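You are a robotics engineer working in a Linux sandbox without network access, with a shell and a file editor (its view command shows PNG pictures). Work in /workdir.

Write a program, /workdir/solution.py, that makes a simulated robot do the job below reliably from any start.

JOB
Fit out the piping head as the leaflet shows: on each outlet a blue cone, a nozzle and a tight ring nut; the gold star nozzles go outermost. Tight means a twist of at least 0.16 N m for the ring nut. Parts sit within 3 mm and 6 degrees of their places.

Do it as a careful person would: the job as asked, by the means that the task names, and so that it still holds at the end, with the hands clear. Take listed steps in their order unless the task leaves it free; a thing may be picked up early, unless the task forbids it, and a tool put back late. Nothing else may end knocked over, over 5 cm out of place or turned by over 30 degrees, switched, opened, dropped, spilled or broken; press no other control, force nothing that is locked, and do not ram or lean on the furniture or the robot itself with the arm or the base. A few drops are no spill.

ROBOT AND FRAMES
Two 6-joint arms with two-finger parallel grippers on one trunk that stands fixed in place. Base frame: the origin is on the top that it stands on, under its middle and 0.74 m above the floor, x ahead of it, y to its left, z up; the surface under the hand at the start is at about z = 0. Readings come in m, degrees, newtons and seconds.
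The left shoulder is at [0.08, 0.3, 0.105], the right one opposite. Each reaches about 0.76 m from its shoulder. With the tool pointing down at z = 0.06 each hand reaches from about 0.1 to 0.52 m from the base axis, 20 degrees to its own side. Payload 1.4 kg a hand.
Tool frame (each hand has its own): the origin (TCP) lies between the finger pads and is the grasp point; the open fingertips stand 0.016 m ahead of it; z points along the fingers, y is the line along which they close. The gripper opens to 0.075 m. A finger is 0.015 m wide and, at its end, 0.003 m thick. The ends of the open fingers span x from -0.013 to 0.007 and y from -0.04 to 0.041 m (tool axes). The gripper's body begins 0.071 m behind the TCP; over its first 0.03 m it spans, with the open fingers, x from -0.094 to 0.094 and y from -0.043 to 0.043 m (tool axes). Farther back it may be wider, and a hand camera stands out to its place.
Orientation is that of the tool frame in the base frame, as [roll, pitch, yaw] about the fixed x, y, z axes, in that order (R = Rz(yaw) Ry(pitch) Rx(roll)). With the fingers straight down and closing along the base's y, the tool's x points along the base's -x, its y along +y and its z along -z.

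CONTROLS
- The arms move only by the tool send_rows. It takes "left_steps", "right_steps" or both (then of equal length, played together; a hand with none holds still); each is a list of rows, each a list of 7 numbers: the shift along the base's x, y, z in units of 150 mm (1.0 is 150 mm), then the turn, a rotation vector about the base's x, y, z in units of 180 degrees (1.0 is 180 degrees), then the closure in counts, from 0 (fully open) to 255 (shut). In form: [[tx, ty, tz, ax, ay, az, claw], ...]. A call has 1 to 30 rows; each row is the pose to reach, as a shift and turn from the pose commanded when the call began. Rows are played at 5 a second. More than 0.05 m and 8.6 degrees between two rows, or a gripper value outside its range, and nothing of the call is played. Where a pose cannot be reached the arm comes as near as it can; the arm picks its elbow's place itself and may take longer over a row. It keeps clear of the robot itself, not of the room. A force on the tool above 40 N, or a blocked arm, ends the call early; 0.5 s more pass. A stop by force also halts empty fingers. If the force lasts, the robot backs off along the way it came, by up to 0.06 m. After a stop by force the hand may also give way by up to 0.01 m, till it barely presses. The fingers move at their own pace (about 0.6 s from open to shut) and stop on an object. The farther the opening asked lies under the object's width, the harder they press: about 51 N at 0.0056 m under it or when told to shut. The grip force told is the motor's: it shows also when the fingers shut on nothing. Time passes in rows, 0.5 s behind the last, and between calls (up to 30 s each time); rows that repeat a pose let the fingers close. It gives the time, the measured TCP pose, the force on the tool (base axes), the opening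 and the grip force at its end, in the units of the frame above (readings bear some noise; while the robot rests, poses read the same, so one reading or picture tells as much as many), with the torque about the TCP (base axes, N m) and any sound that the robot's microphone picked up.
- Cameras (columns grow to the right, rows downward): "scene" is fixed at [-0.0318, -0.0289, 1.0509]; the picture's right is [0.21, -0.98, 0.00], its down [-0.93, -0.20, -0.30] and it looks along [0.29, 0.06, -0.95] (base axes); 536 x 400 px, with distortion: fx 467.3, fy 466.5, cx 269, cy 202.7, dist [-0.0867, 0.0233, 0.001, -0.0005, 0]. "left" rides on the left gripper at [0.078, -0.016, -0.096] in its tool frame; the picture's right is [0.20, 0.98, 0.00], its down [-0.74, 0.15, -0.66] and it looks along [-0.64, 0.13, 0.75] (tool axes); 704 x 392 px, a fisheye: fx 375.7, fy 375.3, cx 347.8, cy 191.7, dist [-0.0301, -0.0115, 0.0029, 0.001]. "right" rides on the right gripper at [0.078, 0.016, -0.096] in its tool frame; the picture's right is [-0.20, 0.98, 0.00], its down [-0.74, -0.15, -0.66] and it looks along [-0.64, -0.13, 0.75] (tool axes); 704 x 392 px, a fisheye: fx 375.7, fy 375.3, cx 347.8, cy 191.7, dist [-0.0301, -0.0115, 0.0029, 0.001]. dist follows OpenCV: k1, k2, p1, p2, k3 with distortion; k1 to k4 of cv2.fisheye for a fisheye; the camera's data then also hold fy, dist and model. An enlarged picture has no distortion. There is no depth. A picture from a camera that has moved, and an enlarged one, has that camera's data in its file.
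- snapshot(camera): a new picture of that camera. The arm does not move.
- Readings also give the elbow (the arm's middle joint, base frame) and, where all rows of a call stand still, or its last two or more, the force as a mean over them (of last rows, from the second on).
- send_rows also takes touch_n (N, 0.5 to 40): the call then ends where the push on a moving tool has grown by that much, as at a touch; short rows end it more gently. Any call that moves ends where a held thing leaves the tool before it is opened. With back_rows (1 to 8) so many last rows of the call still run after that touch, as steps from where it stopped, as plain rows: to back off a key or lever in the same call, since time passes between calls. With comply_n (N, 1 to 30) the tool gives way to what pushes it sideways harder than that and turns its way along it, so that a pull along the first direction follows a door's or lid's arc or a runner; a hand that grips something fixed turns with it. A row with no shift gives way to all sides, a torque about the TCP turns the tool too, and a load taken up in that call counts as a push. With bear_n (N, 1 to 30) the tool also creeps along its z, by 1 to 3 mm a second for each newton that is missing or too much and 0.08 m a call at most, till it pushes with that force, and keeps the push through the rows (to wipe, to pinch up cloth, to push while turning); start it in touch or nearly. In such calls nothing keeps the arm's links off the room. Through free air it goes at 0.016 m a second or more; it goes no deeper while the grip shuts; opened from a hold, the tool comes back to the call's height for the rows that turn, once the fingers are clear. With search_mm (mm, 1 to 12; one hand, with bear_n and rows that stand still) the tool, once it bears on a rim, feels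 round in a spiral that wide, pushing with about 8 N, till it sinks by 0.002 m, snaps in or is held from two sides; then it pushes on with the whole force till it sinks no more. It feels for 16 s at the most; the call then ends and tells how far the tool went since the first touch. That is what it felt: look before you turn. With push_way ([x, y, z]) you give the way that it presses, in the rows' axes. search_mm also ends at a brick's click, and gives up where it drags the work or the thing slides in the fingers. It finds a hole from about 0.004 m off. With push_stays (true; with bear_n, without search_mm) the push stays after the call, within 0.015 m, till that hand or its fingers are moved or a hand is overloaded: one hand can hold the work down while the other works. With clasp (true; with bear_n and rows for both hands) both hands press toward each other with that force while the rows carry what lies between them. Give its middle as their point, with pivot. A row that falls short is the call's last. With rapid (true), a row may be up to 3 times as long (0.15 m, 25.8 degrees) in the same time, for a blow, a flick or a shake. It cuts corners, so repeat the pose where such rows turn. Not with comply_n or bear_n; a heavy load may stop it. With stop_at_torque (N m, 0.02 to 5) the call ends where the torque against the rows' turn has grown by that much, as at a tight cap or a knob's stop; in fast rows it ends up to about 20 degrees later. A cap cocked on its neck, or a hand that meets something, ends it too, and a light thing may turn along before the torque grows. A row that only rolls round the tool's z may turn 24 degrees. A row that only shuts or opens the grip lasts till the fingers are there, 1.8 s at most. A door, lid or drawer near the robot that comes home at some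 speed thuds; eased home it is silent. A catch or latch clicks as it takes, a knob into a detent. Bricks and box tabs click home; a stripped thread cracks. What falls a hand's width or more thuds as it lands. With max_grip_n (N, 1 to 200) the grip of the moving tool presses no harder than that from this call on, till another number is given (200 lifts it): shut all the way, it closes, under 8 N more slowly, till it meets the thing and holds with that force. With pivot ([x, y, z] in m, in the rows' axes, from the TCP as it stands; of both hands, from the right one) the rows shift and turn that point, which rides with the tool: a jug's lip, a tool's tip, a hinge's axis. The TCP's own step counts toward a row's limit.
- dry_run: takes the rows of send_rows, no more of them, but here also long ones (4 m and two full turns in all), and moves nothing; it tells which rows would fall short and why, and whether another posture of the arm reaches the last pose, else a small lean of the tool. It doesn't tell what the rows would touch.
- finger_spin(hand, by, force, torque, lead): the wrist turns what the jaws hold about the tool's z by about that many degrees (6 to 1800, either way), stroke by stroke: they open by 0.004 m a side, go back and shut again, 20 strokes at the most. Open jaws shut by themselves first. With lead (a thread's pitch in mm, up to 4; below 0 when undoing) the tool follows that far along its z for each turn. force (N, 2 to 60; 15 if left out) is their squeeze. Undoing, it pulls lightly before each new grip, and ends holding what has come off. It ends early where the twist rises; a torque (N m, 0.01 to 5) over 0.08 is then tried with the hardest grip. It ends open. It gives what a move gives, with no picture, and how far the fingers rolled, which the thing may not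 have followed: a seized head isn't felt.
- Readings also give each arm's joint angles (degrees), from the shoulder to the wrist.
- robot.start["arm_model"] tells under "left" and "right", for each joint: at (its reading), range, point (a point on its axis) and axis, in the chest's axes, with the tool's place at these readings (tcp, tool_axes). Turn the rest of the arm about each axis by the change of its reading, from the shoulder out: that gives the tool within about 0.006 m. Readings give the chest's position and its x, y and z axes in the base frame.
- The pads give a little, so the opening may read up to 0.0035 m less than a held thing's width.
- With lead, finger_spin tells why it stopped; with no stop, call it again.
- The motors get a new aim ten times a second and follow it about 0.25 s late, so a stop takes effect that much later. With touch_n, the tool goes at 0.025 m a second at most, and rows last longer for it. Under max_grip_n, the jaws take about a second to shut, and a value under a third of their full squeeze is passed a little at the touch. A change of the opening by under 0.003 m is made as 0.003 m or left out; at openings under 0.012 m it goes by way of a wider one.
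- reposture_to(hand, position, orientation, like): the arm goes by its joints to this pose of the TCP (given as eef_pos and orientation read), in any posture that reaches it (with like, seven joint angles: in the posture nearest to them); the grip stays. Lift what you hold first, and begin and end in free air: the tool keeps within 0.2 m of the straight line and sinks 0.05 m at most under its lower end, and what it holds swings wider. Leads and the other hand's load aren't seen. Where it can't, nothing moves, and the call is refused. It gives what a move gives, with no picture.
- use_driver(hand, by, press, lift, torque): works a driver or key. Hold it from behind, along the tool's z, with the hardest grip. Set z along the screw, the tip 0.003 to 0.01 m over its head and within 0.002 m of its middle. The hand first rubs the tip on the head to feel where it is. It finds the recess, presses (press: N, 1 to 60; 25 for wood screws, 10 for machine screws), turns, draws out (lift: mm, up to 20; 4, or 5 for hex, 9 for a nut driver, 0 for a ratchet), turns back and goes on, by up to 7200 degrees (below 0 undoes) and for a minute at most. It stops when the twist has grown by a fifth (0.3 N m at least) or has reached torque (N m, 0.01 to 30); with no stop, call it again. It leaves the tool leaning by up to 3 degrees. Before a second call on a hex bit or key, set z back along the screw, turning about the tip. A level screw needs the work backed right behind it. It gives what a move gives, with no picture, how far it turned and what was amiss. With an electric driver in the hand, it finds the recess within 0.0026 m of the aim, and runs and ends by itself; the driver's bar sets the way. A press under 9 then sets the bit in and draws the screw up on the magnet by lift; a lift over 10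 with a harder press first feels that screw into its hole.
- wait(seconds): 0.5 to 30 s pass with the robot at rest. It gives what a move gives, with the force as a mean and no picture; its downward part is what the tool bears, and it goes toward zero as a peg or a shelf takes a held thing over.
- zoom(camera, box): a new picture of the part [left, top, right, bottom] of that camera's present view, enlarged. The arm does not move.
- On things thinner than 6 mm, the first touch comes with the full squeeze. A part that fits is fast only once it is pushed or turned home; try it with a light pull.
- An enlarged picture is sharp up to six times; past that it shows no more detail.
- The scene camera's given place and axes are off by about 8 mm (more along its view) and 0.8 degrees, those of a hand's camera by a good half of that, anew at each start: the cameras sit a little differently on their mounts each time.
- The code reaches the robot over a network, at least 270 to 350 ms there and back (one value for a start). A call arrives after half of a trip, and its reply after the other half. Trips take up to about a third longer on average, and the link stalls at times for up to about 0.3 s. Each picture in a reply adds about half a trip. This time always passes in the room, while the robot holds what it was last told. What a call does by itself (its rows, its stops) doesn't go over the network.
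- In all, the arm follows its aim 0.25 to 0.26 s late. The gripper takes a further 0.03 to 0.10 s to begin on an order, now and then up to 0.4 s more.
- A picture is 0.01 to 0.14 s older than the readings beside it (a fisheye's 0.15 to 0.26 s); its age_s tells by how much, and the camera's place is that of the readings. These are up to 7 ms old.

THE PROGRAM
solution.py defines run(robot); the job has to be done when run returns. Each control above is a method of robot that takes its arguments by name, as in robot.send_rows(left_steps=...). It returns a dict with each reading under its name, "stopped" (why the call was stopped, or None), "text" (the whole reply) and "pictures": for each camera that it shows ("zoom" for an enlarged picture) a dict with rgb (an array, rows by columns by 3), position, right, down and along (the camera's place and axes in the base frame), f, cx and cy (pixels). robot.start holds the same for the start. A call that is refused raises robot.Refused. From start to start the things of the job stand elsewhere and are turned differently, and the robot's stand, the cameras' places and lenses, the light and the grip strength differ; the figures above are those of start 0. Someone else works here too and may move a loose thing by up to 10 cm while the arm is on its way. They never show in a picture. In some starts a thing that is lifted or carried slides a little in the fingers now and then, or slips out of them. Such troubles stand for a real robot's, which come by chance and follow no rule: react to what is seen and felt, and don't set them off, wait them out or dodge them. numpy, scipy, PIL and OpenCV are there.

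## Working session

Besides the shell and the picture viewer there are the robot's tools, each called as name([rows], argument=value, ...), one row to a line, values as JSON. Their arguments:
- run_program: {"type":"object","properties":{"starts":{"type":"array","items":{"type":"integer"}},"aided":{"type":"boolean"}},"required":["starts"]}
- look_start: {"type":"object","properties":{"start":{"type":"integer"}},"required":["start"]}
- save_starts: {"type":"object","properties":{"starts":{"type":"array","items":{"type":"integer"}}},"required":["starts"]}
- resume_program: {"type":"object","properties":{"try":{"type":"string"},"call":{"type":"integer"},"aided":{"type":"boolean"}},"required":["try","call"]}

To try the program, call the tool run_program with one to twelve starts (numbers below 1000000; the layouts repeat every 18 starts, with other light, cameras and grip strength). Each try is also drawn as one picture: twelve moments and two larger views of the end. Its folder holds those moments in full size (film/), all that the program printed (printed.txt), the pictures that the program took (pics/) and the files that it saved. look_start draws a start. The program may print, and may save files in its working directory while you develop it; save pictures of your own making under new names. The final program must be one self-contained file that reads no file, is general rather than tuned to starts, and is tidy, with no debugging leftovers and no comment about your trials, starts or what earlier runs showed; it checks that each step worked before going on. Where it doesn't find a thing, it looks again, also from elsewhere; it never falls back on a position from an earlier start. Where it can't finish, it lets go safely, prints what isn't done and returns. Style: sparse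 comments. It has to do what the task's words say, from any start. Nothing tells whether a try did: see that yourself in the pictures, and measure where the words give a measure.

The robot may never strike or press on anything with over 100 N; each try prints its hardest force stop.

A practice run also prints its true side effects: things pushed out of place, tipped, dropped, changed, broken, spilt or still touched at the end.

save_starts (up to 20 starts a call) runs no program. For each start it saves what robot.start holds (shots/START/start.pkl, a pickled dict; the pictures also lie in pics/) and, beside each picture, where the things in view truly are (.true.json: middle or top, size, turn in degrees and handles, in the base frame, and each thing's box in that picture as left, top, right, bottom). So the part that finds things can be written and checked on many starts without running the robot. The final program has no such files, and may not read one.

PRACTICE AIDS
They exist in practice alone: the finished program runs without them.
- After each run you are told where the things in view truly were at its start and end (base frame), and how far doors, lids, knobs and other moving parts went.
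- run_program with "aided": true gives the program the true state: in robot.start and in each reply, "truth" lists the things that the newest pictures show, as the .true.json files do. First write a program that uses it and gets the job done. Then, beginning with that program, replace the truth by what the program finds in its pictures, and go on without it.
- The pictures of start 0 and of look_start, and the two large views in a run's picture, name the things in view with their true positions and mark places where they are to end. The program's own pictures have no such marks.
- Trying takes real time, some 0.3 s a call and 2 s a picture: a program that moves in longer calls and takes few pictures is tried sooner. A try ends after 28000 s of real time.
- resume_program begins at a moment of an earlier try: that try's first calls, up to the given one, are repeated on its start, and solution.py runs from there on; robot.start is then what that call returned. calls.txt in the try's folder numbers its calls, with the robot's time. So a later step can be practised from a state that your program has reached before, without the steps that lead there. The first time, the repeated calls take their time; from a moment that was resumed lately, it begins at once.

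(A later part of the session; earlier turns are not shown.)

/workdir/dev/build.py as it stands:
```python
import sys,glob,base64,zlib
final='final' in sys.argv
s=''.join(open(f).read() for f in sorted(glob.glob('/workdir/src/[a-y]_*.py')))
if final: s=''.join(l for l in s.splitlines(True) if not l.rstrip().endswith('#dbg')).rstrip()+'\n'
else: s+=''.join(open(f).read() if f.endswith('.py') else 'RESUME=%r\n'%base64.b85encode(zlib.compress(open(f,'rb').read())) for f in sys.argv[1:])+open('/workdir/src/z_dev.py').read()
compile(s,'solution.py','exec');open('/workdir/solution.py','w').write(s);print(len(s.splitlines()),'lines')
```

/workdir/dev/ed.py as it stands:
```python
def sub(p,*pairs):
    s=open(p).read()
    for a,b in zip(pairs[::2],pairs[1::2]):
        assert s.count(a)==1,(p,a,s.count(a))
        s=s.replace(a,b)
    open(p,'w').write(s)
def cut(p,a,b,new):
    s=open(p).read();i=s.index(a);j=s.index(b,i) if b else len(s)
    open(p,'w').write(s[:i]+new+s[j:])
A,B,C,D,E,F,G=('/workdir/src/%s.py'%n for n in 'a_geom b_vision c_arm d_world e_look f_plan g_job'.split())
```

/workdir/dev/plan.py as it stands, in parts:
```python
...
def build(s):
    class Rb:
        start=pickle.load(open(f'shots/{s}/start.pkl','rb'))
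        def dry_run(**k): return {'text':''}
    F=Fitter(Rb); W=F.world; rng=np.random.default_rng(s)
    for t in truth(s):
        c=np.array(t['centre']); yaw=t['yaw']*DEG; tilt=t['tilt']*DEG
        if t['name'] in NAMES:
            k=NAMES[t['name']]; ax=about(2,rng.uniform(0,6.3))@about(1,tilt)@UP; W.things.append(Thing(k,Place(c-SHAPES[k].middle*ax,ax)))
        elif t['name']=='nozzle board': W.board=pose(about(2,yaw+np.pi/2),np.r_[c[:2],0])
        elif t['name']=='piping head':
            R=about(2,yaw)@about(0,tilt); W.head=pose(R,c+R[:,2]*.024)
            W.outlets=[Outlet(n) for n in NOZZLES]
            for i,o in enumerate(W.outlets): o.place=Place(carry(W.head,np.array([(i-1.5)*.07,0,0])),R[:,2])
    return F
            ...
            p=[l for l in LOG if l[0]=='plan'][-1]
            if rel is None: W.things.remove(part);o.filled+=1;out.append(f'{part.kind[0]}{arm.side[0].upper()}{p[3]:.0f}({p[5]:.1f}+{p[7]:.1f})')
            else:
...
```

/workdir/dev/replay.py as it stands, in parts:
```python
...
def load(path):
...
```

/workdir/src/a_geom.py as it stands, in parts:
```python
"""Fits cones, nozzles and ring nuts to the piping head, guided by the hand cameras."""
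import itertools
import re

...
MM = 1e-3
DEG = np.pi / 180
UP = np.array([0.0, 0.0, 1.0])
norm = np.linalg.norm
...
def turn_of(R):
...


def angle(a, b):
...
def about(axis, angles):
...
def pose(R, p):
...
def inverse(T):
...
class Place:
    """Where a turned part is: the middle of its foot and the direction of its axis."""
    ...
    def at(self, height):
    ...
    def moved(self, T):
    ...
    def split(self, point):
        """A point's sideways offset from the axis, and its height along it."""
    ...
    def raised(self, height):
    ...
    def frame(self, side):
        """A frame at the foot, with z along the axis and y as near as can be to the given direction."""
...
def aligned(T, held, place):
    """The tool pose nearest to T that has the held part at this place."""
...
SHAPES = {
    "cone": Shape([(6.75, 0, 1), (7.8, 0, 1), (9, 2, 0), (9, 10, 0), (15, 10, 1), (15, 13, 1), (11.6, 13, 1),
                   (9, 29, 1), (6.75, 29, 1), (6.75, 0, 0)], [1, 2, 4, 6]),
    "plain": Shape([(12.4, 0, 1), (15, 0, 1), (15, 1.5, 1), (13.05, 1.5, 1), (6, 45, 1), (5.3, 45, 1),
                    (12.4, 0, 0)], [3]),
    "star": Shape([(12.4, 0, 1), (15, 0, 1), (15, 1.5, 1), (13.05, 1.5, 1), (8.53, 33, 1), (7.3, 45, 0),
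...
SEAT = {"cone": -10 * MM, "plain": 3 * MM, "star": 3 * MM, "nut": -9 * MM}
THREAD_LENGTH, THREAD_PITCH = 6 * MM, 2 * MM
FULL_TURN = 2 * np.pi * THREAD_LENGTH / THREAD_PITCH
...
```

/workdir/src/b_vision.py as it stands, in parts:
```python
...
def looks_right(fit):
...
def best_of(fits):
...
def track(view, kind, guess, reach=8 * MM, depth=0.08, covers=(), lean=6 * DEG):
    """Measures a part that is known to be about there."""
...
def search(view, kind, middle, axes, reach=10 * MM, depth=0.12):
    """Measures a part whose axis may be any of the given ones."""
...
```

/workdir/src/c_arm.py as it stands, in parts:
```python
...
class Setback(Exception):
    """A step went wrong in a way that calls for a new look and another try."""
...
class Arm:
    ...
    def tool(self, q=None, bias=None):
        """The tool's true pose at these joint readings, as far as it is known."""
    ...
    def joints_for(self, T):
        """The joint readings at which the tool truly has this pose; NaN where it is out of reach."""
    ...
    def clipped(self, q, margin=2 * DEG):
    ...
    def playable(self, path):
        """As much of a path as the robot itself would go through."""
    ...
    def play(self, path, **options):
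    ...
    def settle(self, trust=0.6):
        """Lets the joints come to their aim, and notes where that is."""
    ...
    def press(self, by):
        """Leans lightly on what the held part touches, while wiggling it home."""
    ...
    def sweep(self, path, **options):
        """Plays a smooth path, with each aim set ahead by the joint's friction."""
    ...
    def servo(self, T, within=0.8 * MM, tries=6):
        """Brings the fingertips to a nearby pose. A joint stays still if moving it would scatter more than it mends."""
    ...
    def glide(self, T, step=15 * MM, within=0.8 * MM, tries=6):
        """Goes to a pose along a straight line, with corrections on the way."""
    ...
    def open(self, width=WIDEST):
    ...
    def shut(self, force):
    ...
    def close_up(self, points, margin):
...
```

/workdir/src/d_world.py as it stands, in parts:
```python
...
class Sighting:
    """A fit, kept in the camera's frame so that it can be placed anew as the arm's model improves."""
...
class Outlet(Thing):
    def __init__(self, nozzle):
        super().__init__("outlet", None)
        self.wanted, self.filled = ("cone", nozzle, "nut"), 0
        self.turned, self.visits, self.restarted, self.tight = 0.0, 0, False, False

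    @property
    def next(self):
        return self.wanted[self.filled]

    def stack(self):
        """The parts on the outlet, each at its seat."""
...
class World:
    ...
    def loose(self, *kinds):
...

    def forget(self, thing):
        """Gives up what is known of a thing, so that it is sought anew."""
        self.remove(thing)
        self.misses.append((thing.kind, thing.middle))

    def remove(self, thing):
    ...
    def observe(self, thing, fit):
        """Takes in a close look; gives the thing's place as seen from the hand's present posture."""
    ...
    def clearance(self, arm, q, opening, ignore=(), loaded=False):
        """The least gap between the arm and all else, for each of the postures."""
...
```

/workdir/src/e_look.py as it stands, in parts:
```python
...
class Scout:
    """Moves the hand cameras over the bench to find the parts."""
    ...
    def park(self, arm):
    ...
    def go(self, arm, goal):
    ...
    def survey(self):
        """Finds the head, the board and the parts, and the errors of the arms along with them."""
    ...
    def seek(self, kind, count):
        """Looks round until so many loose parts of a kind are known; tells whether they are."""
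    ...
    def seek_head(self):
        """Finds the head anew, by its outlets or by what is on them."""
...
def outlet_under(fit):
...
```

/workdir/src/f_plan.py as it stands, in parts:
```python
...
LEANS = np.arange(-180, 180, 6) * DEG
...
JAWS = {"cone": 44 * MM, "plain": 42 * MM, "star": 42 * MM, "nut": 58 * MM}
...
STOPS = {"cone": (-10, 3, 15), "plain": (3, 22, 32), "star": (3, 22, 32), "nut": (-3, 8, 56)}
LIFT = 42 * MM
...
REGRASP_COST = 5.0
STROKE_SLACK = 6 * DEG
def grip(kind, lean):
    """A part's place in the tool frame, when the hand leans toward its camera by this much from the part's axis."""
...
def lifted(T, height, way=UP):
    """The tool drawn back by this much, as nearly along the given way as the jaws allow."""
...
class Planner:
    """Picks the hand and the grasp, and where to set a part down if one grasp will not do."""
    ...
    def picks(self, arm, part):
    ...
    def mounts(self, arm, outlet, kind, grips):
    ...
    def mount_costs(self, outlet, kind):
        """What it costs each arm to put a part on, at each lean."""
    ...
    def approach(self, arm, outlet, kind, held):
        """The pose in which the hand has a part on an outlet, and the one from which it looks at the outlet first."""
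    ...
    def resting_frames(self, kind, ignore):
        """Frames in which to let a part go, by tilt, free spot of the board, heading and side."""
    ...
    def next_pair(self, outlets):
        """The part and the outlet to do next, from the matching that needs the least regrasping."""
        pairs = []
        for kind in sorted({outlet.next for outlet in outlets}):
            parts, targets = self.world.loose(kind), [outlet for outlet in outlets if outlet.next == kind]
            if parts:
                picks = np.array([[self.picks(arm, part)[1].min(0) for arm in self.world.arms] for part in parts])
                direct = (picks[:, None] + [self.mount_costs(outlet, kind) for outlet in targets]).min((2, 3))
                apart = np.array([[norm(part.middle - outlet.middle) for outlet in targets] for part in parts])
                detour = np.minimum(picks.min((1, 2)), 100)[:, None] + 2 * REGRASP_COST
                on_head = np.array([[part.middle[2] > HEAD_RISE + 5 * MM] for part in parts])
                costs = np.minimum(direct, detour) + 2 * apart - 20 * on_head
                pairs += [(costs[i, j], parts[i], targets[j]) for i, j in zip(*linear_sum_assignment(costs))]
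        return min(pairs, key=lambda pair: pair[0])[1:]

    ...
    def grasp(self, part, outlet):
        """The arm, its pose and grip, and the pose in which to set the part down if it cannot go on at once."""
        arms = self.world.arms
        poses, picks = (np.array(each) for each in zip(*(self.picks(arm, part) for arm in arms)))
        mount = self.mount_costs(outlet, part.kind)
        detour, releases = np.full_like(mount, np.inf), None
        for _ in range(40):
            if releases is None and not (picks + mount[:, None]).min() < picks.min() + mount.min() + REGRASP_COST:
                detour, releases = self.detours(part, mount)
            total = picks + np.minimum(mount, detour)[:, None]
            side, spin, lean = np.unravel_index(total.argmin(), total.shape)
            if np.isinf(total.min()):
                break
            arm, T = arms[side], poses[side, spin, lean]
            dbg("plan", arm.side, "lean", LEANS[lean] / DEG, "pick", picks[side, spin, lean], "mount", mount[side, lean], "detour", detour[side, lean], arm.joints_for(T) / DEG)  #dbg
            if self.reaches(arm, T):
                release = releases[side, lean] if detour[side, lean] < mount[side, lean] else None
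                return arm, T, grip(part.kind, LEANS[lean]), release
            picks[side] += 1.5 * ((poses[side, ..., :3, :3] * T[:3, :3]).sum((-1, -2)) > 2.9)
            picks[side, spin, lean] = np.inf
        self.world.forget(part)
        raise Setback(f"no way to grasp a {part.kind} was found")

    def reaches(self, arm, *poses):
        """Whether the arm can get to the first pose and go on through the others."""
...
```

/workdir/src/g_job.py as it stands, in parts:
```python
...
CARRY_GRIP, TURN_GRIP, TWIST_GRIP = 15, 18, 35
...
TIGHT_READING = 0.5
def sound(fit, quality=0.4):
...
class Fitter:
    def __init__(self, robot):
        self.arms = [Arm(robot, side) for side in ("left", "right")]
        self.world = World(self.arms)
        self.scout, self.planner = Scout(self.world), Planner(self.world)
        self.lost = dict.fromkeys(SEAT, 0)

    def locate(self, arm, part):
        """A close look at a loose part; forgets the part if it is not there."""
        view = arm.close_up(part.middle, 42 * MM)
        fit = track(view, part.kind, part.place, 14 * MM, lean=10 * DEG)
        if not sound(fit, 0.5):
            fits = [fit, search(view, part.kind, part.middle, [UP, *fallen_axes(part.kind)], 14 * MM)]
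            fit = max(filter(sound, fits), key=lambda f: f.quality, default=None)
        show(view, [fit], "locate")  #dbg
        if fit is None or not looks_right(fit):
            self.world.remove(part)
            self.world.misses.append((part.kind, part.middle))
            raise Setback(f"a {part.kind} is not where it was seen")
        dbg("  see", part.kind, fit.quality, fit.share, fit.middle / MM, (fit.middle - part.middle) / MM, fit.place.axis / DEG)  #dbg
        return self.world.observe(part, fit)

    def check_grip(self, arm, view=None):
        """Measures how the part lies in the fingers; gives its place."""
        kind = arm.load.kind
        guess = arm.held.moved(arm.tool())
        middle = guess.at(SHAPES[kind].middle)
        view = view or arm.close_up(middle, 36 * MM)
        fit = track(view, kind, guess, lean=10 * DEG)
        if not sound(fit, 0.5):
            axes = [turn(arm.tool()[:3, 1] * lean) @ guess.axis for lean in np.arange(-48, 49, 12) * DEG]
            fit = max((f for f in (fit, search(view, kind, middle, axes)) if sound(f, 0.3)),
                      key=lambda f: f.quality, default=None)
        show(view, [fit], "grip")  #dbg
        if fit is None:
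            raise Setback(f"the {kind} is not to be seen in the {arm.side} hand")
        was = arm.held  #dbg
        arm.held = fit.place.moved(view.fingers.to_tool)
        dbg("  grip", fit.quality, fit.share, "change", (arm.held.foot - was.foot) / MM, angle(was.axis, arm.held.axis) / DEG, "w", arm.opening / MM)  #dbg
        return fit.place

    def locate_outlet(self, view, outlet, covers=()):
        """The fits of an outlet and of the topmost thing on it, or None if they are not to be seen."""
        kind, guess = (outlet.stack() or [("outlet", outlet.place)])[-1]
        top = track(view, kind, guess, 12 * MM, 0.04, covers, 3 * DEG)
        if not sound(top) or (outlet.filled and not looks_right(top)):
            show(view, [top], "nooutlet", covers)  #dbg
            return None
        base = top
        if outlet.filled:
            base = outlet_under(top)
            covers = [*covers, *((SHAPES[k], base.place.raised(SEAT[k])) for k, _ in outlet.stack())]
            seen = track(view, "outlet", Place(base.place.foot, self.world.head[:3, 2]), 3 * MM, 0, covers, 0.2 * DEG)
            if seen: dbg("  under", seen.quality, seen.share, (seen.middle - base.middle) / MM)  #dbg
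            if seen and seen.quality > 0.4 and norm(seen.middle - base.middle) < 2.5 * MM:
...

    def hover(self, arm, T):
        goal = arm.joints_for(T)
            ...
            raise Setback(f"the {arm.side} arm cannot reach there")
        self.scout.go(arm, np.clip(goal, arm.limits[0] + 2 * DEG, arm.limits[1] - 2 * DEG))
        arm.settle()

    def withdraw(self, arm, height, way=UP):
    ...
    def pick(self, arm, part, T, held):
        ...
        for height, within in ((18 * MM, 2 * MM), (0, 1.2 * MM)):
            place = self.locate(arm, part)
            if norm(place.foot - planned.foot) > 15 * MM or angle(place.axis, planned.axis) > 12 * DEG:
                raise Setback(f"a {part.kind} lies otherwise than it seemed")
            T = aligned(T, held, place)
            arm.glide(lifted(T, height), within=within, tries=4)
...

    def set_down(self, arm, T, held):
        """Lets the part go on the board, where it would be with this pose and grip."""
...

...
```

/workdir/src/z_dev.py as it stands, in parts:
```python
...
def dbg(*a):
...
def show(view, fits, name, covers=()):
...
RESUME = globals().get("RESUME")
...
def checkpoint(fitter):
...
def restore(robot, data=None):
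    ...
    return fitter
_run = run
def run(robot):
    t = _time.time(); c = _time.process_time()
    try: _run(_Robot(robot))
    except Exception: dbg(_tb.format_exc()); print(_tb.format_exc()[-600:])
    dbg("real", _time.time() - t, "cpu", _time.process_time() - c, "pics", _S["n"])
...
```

```bash
cd /workdir && cp -r src /tmp/src_before_job && python3 - <<'E'
exec(open('dev/ed.py').read())
sub(F,'if self.reaches(arm, T):','if self.reaches(arm, lifted(T, LIFT), T):',
'''                direct = (picks[:, None] + [self.mount_costs(outlet, kind) for outlet in targets]).min((2, 3))
''','''                mounts = np.array([self.mount_costs(outlet, kind) for outlet in targets])
                direct = (picks[:, None] + mounts).min((2, 3))
''','np.minimum(picks.min((1, 2)), 100)[:, None] + 2 * REGRASP_COST','np.minimum(picks.min((1, 2))[:, None] + mounts.min((1, 2)), 100) + 2 * REGRASP_COST')
sub(D,'        return self.wanted[self.filled]\n','        return (*self.wanted, None)[self.filled]\n',
'''        self.turned, self.visits, self.restarted, self.tight = 0.0, 0, False, False
''','''        self.nut, self.turned, self.visits = None, 0.0, 0
        self.restarted = self.tight = False
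''',
'    def forget(self','''    def adopt(self, part):
        """Tells whether a part sits on an outlet that is due for it, and notes it there if so."""
        reach = 5 * MM + THREAD_LENGTH * (part.kind == "nut")
        for outlet in self.outlets:
            side, height = Place(outlet.place.foot, self.head[:3, 2]).split(part.place.foot)
            if norm(side) < 20 * MM: dbg("  seated", side / MM, (height - SEAT[part.kind]) / MM, angle(part.place.axis, self.head[:3, 2]) / DEG)  #dbg
            seated = norm(side) < 6 * MM and -6 * MM < height - SEAT[part.kind] < reach
            if outlet.next == part.kind and seated and angle(part.place.axis, self.head[:3, 2]) < 5 * DEG:
                self.remove(part)
                outlet.filled += 1
                return True
        return False

    def forget(self''')
sub(G,'''        self.scout, self.planner = Scout(self.world), Planner(self.world)
''','''        self.scout = Scout(self.world)
        self.planner = Planner(self.world, self.scout)
''','''        self.lost = dict.fromkeys(SEAT, 0)
''','''        self.surveys, self.lost = 0, dict.fromkeys(SEAT, 0)
''','''            self.world.remove(part)
            self.world.misses.append((part.kind, part.middle))
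''','''            self.world.forget(part)
''',"max(filter(sound, fits), key=lambda f: f.quality, default=None)","best_of(filter(sound, fits))",
'''            fit = max((f for f in (fit, search(view, kind, middle, axes)) if sound(f, 0.3)),
                      key=lambda f: f.quality, default=None)
''','''            fit = best_of(f for f in (fit, search(view, kind, middle, axes)) if sound(f, 0.3))
''','np.clip(goal, arm.limits[0] + 2 * DEG, arm.limits[1] - 2 * DEG)','arm.clipped(goal)',
'''            place = self.locate(arm, part)
            if norm(place.foot - planned''','''            place = self.locate(arm, part)
            if self.world.adopt(part):
                raise Setback(f"a {part.kind} sits on an outlet already")
            if norm(place.foot - planned''')
cut(G,'    def set_down(self',None,'''    def release(self, arm, way=UP):
        """Lets the part go, backs off and looks where it has come to rest."""
        part = arm.load
        part.place = arm.held.moved(arm.tool())
        self.world.things.append(part)
        arm.open(JAWS[part.kind])
        self.withdraw(arm, LIFT, way)
        self.locate(arm, part)

    def set_down(self, arm, T, held):
        """Lets the part go on the board, where it would be with this pose and grip."""
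        place = held.moved(T)
        self.hover(arm, lifted(aligned(T, arm.held, place), LIFT))
        with contextlib.suppress(Setback):
            self.check_grip(arm)
        arm.glide(lifted(aligned(T, arm.held, place), 4 * MM), within=1.5 * MM, tries=3)
        arm.press(-7 * MM * UP)
        self.release(arm)

    def aim_at(self, arm, outlet):
        """Brings the held part beside and over an outlet and looks; gives the line along which it has to go."""
        kind = arm.load.kind
        for _ in range(3):
            T, beside = self.planner.approach(arm, outlet, kind, arm.held)
            self.hover(arm, beside)
            view = arm.close_up([outlet.middle, arm.held.moved(arm.tool()).at(SHAPES[kind].middle)], 32 * MM)
            covers = [(SHAPES[kind], self.check_grip(arm, view))]
            found = self.locate_outlet(view, outlet, outlet.stack(), covers)
            if found:
                top = Sighting(found[1])
                base = self.world.observe(outlet, found[0])
                foot = top.place.at(-SEAT["cone"]) if top.kind == "cone" else base.foot
                return Place(foot, base.axis + self.world.head[:3, 2])
            for count in reversed(range(outlet.filled)):
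                if self.locate_outlet(view, outlet, outlet.stack()[:count], covers):
                    outlet.filled = count
                    self.world.misses.append((outlet.next, outlet.middle))
                    raise Setback(f"a {outlet.next} no longer sits on its outlet")
            self.planner.failed.append((arm, T))
            self.scout.seek_head()
        raise Setback("an outlet is not to be seen")

    def mount(self, arm, outlet):
        part = arm.load
        rest, mouth, clear = np.array(STOPS[part.kind]) * MM

        def over(height):
            return aligned(arm.tool(), arm.held, line.raised(height))

        for _ in range(3):
            line = self.aim_at(arm, outlet)
            arm.glide(over(clear), within=2.5 * MM, tries=2)
            arm.glide(over(mouth), within=2 * MM, tries=2)
            self.check_grip(arm)
            arm.servo(over(mouth))
            arm.glide(over(rest + MM), step=7 * MM, within=1.5 * MM, tries=1)
            arm.press(-5 * MM * line.axis)
            side, height = line.split(arm.held.moved(arm.tool()).foot)
            dbg("  pressed", side / MM, (height - rest) / MM)  #dbg
            if height - rest < 2.5 * MM and norm(side) < 4 * MM:
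                break
            self.planner.failed.append((arm, arm.tool()))
            self.withdraw(arm, clear - height, line.axis)
        else:
            raise Setback(f"the {part.kind} did not go on")
        if part.kind == "nut":
            arm.load, outlet.nut = None, line.raised(rest)
            outlet.filled += 1
            self.screw(arm, outlet, arm.held)
        else:
            self.release(arm, line.axis)
            if not self.world.adopt(part):
                raise Setback(f"the {part.kind} does not sit right")

    def locate_nut(self, arm, outlet):
        guess, nozzle = outlet.nut, outlet.wanted[1]
        view = arm.close_up(guess.at(14 * MM), 40 * MM)
        covers = [(SHAPES[nozzle], guess.raised(SEAT[nozzle] - SEAT["nut"]))]
        fit = track(view, "nut", guess, 10 * MM, 0.04, covers, 2 * DEG)
        show(view, [fit], "nut" if sound(fit, 0.3) else "nonut", covers)  #dbg
        if not sound(fit, 0.3) or not looks_right(fit):
            outlet.filled, outlet.turned = 2, 0.0
            self.world.misses.append(("nut", outlet.middle))
            raise Setback("a nut is not to be seen on its outlet")
        dbg("  nut", fit.quality, fit.share, fit.place.foot / MM, (fit.place.foot - guess.foot) / MM, fit.place.axis / DEG)  #dbg
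        outlet.nut = Place(fit.place.foot, fit.place.axis + self.world.head[:3, 2])

    def arc(self, arm, outlet, held, place, sense, pitch=0.0):
        """Close postures that turn the hand round the nut as far as there is room. Sense 1 tightens."""
        angles = sense * np.arange(0, 230, 1.5) * DEG
        axis = place.frame([0, 1.0, 0])
        screwing = pose(about(2, -angles), -np.outer(angles * pitch / (2 * np.pi), UP))
        q = arm.joints_for(axis @ screwing @ inverse(axis) @ aligned(arm.tool(), held, place))
        slack = arm.slack(q)
        gaps = self.world.clearance(arm, np.nan_to_num(q), JAWS["nut"], [outlet])
        free = (slack >= np.clip(slack[0], -2 * DEG, STROKE_SLACK)) & (gaps >= min(gaps[0], 0) - MM)
        return arm.playable(q[1:np.argmin(np.r_[free, False])])

    def regrip(self, arm, outlet, held, sense, force):
        """Lets go of the nut, turns the hand back and takes hold again."""
        stopped = arm.state["stopped"]
        place = Place((held.moved(arm.tool()).foot + outlet.nut.foot) / 2, outlet.nut.axis)
        arm.open(JAWS["nut"])
        if stopped:
            arm.settle(1.0)
        arm.sweep(self.arc(arm, outlet, held, place, -sense)[::-8][::-1])
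        self.locate_nut(arm, outlet)
        arm.servo(aligned(arm.tool(), held, outlet.nut), 1.2 * MM, 3)
        arm.shut(force)
        if abs(arm.opening - 42 * MM) > 4 * MM:
            raise Setback("the fingers did not get hold of the nut")

    def stroke(self, arm, outlet, held, sense=1):
        """Turns the gripped nut as far as the wrist goes; tells whether it met a stop."""
        before, place = arm.tool(), held.moved(arm.tool())
        bearing = 2 * MM if outlet.turned < np.pi else 0
        path = self.arc(arm, outlet, held, place.raised(-bearing), sense, THREAD_PITCH)
        arm.sweep(path[::-5][::-1], stop_at_torque=0.25 if sense > 0 else 1.5)
        twist = -sense * turn_of(arm.tool()[:3, :3] @ before[:3, :3].T) @ place.axis
        outlet.turned += sense * ((twist + 1) % (2 * np.pi) - 1)
        dbg("  stroke", len(path) * 1.5, outlet.turned / DEG, bool(arm.state["stopped"]), arm.state[arm.side + "_torque"])  #dbg
        return bool(arm.state["stopped"])

    def twist(self, arm, outlet, held):
        """Leans on the nut a little more at a time; tells whether it stands the tightening torque."""
        place = held.moved(arm.tool())
        before = arm.q  #dbg
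        for q in self.arc(arm, outlet, held, place, 1)[2:10]:
            arm.play([q] * 3, rapid=True)
            torque = np.dot(arm.state[arm.side + "_torque"], place.axis)
            dbg("  twist", torque, (arm.aim - arm.q)[5] / DEG, (arm.q - before)[5] / DEG)  #dbg
            if torque > TIGHT_READING and (arm.aim - arm.q)[5] > 3 * DEG:
                return True
        return False

    def undo(self, arm, outlet, held):
        """Backs a nut that has jammed short of its seat off the thread, so that it can start afresh."""
        outlet.restarted = True
        for _ in range(20):
            if outlet.turned < -30 * DEG:
                break
            self.regrip(arm, outlet, held, -1, 1.5 * TWIST_GRIP)
            self.stroke(arm, outlet, held, -1)
        outlet.turned = max(outlet.turned, 0.0)

    def screw(self, arm, outlet, first_grip):
        """Runs a nut down its thread and tightens it. The fingers are round it already."""
        held = grip("nut", np.arctan2(-first_grip.axis[0], -first_grip.axis[2])).raised(-MM)
        stopped = arm.claw == 255 and self.stroke(arm, outlet, first_grip)
        stalls, limit = 0, outlet.turned + 1.5 * FULL_TURN
        while not outlet.tight and stalls < 3 and outlet.turned < limit:
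            due, before = stopped or outlet.turned > FULL_TURN, outlet.turned
            self.regrip(arm, outlet, held, 1, TWIST_GRIP if due else TURN_GRIP)
            if not (due and self.twist(arm, outlet, held)):
                stopped = self.stroke(arm, outlet, held)
                stalls = stalls + 1 if outlet.turned - before < 12 * DEG else 0
            elif outlet.turned > 0.8 * FULL_TURN or outlet.restarted:
                outlet.tight = True
            else:
                self.undo(arm, outlet, held)
                stopped = False
        self.leave_nut(arm, outlet, held)
        if not outlet.tight:
            raise Setback("a nut did not come tight")

    def leave_nut(self, arm, outlet, held):
        """Opens the hand, turns it to where it can rise over the nozzle, and does so."""
        rise, place = STOPS["nut"][2] * MM, outlet.nut

        def room(path):
            q = arm.joints_for(lifted(arm.tool(path), rise, place.axis))
            gaps = self.world.clearance(arm, np.nan_to_num(q), JAWS["nut"], [outlet])
            return np.minimum(np.minimum(arm.slack(q) / DEG, gaps / MM), 3)

        arm.open(JAWS["nut"])
        path = max((np.vstack([arm.q, self.arc(arm, outlet, held, place, sense)[5::6]]) for sense in (1, -1)),
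                   key=lambda path: room(path).max())
        arm.sweep(path[1:room(path).argmax() + 1])
        self.withdraw(arm, rise, place.axis)

    def return_to_nut(self, outlet):
        outlet.visits += 1
        costs = self.planner.mount_costs(outlet, "nut")
        side, lean = np.unravel_index(costs.argmin(), costs.shape)
        arm, held = self.arms[side], grip("nut", LEANS[lean])
        arm.open(JAWS["nut"])
        T, beside = self.planner.approach(arm, outlet, "nut", held)
        self.planner.failed.append((arm, T))
        self.hover(arm, beside)
        outlet.nut = outlet.place.raised(SEAT["nut"] + THREAD_LENGTH / 2)
        self.locate_nut(arm, outlet)
        for height in (STOPS["nut"][2] * MM, 0):
            arm.glide(aligned(T, held, outlet.nut.raised(height)), within=2 * MM, tries=2)
        self.screw(arm, outlet, held)

    def find_parts(self, outlets):
        """Seeks the parts that these outlets need next; tells whether any is at hand."""
        for kind in sorted({outlet.next for outlet in outlets}):
            needed = sum(outlet.next == kind for outlet in outlets)
            if len(self.world.loose(kind)) < needed - self.lost[kind]:
                self.scout.seek(kind, needed - self.lost[kind])
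            self.lost[kind] = max(0, needed - len(self.world.loose(kind)))
        return any(self.world.loose(outlet.next) for outlet in outlets)

    def advance(self):
        """Does the next step of the job; tells whether there was any."""
        if not self.world.outlets:
            self.surveys += 1
            if self.surveys > 3:
                return False
            self.scout.survey()
        checkpoint(self)  #dbg
        for outlet in self.world.outlets:
            if outlet.next is None and not outlet.tight and outlet.visits < 5:
                self.return_to_nut(outlet)
                return True
        for stage in range(3):
            outlets = [outlet for outlet in self.world.outlets if outlet.filled == stage]
            if self.find_parts(outlets):
                part, outlet = self.planner.next_pair(outlets)
                dbg("STEP", part.kind, part.middle / MM, angle(part.place.axis, UP) / DEG, "to", self.world.outlets.index(outlet))  #dbg
                arm, T, held, release = self.planner.grasp(part, outlet)
                self.pick(arm, part, T, held)
                if release is None:
                    self.mount(arm, outlet)
                else:
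                    self.set_down(arm, release, held)
                return True
        return False

    def free_hand(self, arm):
        """Backs a hand away from the work, and puts down what it holds."""
        with contextlib.suppress(Setback):
            arm.play([arm.aim] * 3)
        if arm.load and arm.empty:
            self.world.misses.append((arm.load.kind, arm.tool()[:3, 3]))
            arm.load = None
        if arm.claw == 255 and not arm.load:
            arm.open(arm.opening + 15 * MM)
        if self.world.clearance(arm, arm.q, arm.opening, loaded=True) < 15 * MM:
            at_outlet = any(norm(o.place.split(arm.tool()[:3, 3])[0]) < 25 * MM for o in self.world.outlets)
            self.withdraw(arm, 55 * MM, self.world.head[:3, 2] if at_outlet else UP)
        if arm.load:
            frames = self.planner.resting_frames(arm.load.kind, [])
            poses, costs = self.planner.costs(arm, arm.load.kind, frames, [arm.held], [])
            self.set_down(arm, poses.reshape(-1, 4, 4)[(costs[..., 0] - 5 * frames[..., 2, 2]).argmin()], arm.held)

    def recover(self, trouble):
        report(trouble)
        for arm in self.arms:
            for _ in range(4):
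                try:
                    self.free_hand(arm)
                    break
                except Setback as more:
                    report(more)

    def work(self):
        for _ in range(60):
            try:
                if any(arm.load for arm in self.arms) or not self.advance():
                    break
            except Setback as trouble:
                self.recover(trouble)

    def finish(self):
        for arm in self.arms:
            try:
                self.scout.park(arm)
            except Setback as trouble:
                self.recover(trouble)
        left = [f"outlet {i + 1} lacks: {', '.join(outlet.wanted[outlet.filled:] or ['tightening'])}"
                for i, outlet in enumerate(self.world.outlets) if not outlet.tight]
        if not self.world.outlets:
            left = ["nothing was fitted"]
        print("Not done: " + "; ".join(left) if left else "All four outlets are fitted and their nuts are tight.")


def report(trouble):
    dbg("SETBACK", trouble)  #dbg
    print(f"Setback: {trouble}")


def run(robot):
    fitter = Fitter(robot)
    fitter.work()
    fitter.finish()
''')
sub(A,'import itertools\n','import contextlib\nimport itertools\n')
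sub('src/z_dev.py','_run = run\n','''_run = run
if RESUME:
    def _run(robot):
        fitter = restore(robot); globals().get("tweak", id)(fitter); fitter.work(); fitter.finish()
''')
E
(python3 dev/plan.py 17 6 7 10 2 5 16 0 1 > /tmp/p1.txt 2>&1 &  python3 dev/plan.py 3 4 8 9 11 12 13 14 15 > /tmp/p2.txt 2>&1; wait); cat /tmp/p1.txt /tmp/p2.txt
```

```text
Traceback (most recent call last):
  File "/workdir/src/c_arm.py", line 202, in play
    self.state = self.robot.send_rows(**{self.side + "_steps": self.rows(rows)}, **options)
                 ^^^^^^^^^^^^^^^^^^^^
AttributeError: type object 'Rb' has no attribute 'send_rows'

During handling of the above exception, another exception occurred:

Traceback (most recent call last):
  File "/workdir/dev/plan.py", line 28, in <module>
    try: arm,T,held,rel=F.planner.grasp(part,o)
                        ~~~~~~~~~~~~~~~^^^^^^^^
  File "/workdir/src/f_plan.py", line 172, in grasp
    if self.reaches(arm, lifted(T, LIFT), T):
       ~~~~~~~~~~~~^^^^^^^^^^^^^^^^^^^^^^^^^
  File "/workdir/src/f_plan.py", line 185, in reaches
    self.scout.make_room(arm)
    ~~~~~~~~~~~~~~~~~~~~^^^^^
  File "/workdir/src/e_look.py", line 24, in make_room
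    self.park(other)
    ~~~~~~~~~^^^^^^^
  File "/workdir/src/e_look.py", line 19, in park
    arm.play(arm.path(self.world.route(arm, rest)))
    ~~~~~~~~^^^^^^^^^^^^^^^^^^^^^^^^^^^^^^^^^^^^^^^
  File "/workdir/src/c_arm.py", line 203, in play
    except self.robot.Refused as refusal:
           ^^^^^^^^^^^^^^^^^^
AttributeError: type object 'Rb' has no attribute 'Refused'
Traceback (most recent call last):
  File "/workdir/src/c_arm.py", line 202, in play
    self.state = self.robot.send_rows(**{self.side + "_steps": self.rows(rows)}, **options)
                 ^^^^^^^^^^^^^^^^^^^^
AttributeError: type object 'Rb' has no attribute 'send_rows'

During handling of the above exception, another exception occurred:

Traceback (most recent call last):
  File "/workdir/dev/plan.py", line 28, in <module>
    try: arm,T,held,rel=F.planner.grasp(part,o)
                        ~~~~~~~~~~~~~~~^^^^^^^^
  File "/workdir/src/f_plan.py", line 172, in grasp
    if self.reaches(arm, lifted(T, LIFT), T):
       ~~~~~~~~~~~~^^^^^^^^^^^^^^^^^^^^^^^^^
  File "/workdir/src/f_plan.py", line 185, in reaches
    self.scout.make_room(arm)
    ~~~~~~~~~~~~~~~~~~~~^^^^^
  File "/workdir/src/e_look.py", line 24, in make_room
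    self.park(other)
    ~~~~~~~~~^^^^^^^
  File "/workdir/src/e_look.py", line 19, in park
    arm.play(arm.path(self.world.route(arm, rest)))
    ~~~~~~~~^^^^^^^^^^^^^^^^^^^^^^^^^^^^^^^^^^^^^^^
  File "/workdir/src/c_arm.py", line 203, in play
    except self.robot.Refused as refusal:
           ^^^^^^^^^^^^^^^^^^
AttributeError: type object 'Rb' has no attribute 'Refused'
```

```bash
cd /workdir && python3 - <<'E'
exec(open('dev/ed.py').read())
cut(G,'    def locate_outlet(self','    def hover(self','''    def locate_outlet(self, view, outlet, stack, covers):
        """The fits of an outlet and of the topmost part on it, or None if it is not seen with just these parts."""
        kind, guess = stack[-1] if stack else ("outlet", outlet.place)
        axis = self.world.head[:3, 2]
        top = base = track(view, kind, guess, 12 * MM, 0.04, covers, 3 * DEG)
        if not sound(top) or (stack and not looks_right(top)) or angle(top.place.axis, axis) > 6 * DEG:
            show(view, [top], "nooutlet", covers)  #dbg
            return None
        if stack:
            base = outlet_under(top)
            covers = [*covers, *((SHAPES[k], base.place.raised(SEAT[k])) for k, _ in stack)]
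            seen = track(view, "outlet", Place(base.place.foot, axis), 3 * MM, 0, covers, 0.2 * DEG)
            if seen: dbg("  under", seen.quality, seen.share, (seen.middle - base.middle) / MM)  #dbg
            if seen and seen.quality > 0.4 and norm(seen.middle - base.middle) < 2.5 * MM:
                base = seen
        show(view, [top, base], "outlet", covers)  #dbg
        dbg("  outlet", kind, top.quality, top.share, base.place.foot / MM, (base.middle - outlet.middle) / MM, top.place.axis / DEG)  #dbg
        return (base, top) if norm(base.middle - outlet.middle) < 12 * MM else None

''')
sub('dev/plan.py',"F=Fitter(Rb); W=F.world;","F=Fitter(Rb); F.scout.make_room=id; W=F.world;",
"if rel is None: W.things.remove(part);o.filled+=1;","if rel is None: W.things.remove(part);arm.load,arm.held=part,held;F.planner.approach(arm,o,part.kind,held);arm.load=None;o.filled+=1;")
E
(python3 dev/plan.py 17 6 7 10 2 5 16 0 1 > /tmp/p1.txt 2>&1 &  python3 dev/plan.py 3 4 8 9 11 12 13 14 15 > /tmp/p2.txt 2>&1; wait); cat /tmp/p1.txt /tmp/p2.txt | sed 's/ c[LR][-0-9]*([^)]*)//g; s/ [ps][LR][-0-9]*([^)]*)//g'
```

```text
17 nR12(1.0+1.7) nL18(1.0+2.8) nR-12(1.3+7.5) nR-18(1.2+11.8) 10s
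6 [cR120(4.5+9.8)>66] nR12(1.0+1.5) nL12(1.0+1.6) nR12(1.0+1.5) nL12(1.0+1.5) 19s
7 nR12(1.0+1.5) nL12(1.0+1.4) nL12(1.0+1.5) nR12(1.0+1.5) 12s
10 nR12(1.0+1.4) nL12(1.0+1.4) nL12(1.0+1.5) nR12(1.0+1.4) 12s
2 nL12(1.0+1.4) nL12(1.0+1.8) nR12(1.0+1.7) nL6(1.0+2.0) 12s
5 nR12(1.0+1.4) nL12(1.0+1.4) nR12(1.0+1.4) nL12(1.0+1.4) 11s
16 nL12(1.0+1.5) nR12(1.0+1.4) nL12(1.0+1.5) nR6(1.0+2.0) 12s
0 nR12(1.0+1.5) nL12(1.0+1.4) nR12(1.0+1.4) nL12(1.0+1.4) 11s
1 nR12(1.0+1.4) nL12(1.0+1.4) nL12(1.0+1.4) nR12(1.0+1.5) 12s
3 nL12(1.0+1.4) nR12(1.0+1.4) nR12(1.0+1.4) nL12(1.0+1.5) 12s
4 [cL90(1.8+7.6)>55] [cL84(3.4+7.4)>55] nL12(1.0+1.4) nL12(1.0+1.5) nL12(1.0+1.5) nR12(1.5+1.4) 25s
8 [cR96(0.5+7.4)>55] nR12(1.0+1.4) nL12(1.0+1.4) nR12(1.0+1.4) nL12(1.0+1.4) 20s
9 nR12(1.0+1.4) nR12(1.0+1.4) nL12(1.0+1.4) nR12(1.4+1.4) 11s
11 [cL102(0.9+7.8)>55] nR12(1.0+1.4) nR12(1.0+1.4) nL12(1.0+1.4) nR12(1.1+1.4) 16s
12 nL12(1.0+1.4) nR12(1.0+1.4) nL12(1.0+1.4) nR12(1.0+1.4) 12s
13 nL12(1.0+1.4) nL12(1.0+1.4) nR12(1.0+1.4) nL12(1.0+1.5) 11s
14 [cL-84(0.6+7.2)>55] nL12(1.0+1.4) nR12(1.0+1.4) nR12(1.0+1.4) 13s
15 [cR-72(0.9+6.8)>55] [cL-78(0.8+6.9)>55] nR12(1.0+1.4) nR12(1.0+1.4) nL12(1.0+1.4) 16s
```

```bash
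cd /workdir && python3 dev/build.py && cat > dev/sum.py <<'E'
import sys,re,glob
for pat in sys.argv[1:]:
  for d in sorted(glob.glob(f'/workdir/runs/{pat}*')):
    L=open(d+'/log.txt').read().splitlines()
    sb=[re.sub(r' \d+s\] SETBACK','',l)[:90] for l in L if 'SETBACK' in l]
    stops=[l.split()[4] for l in L if '  stroke' in l and 'True' in l]
    slides=[l.split()[0] for l in L if '  grip' in l and (max(abs(float(x)) for x in re.search(r'change \[(.*?)\]',l)[1].split())>2.5 or float(l.split()[-3])>4)]
    print(d.split('/')[-1],L[-1][:45],'steps',sum('STEP' in l for l in L),'stops',stops,'slides',slides,'dry',sum('] dry' in l for l in L),'short',sum('out of reach' in l for l in L))
    for s in sb[:12]: print('   ',s)
E
```

```text
2008 lines
```

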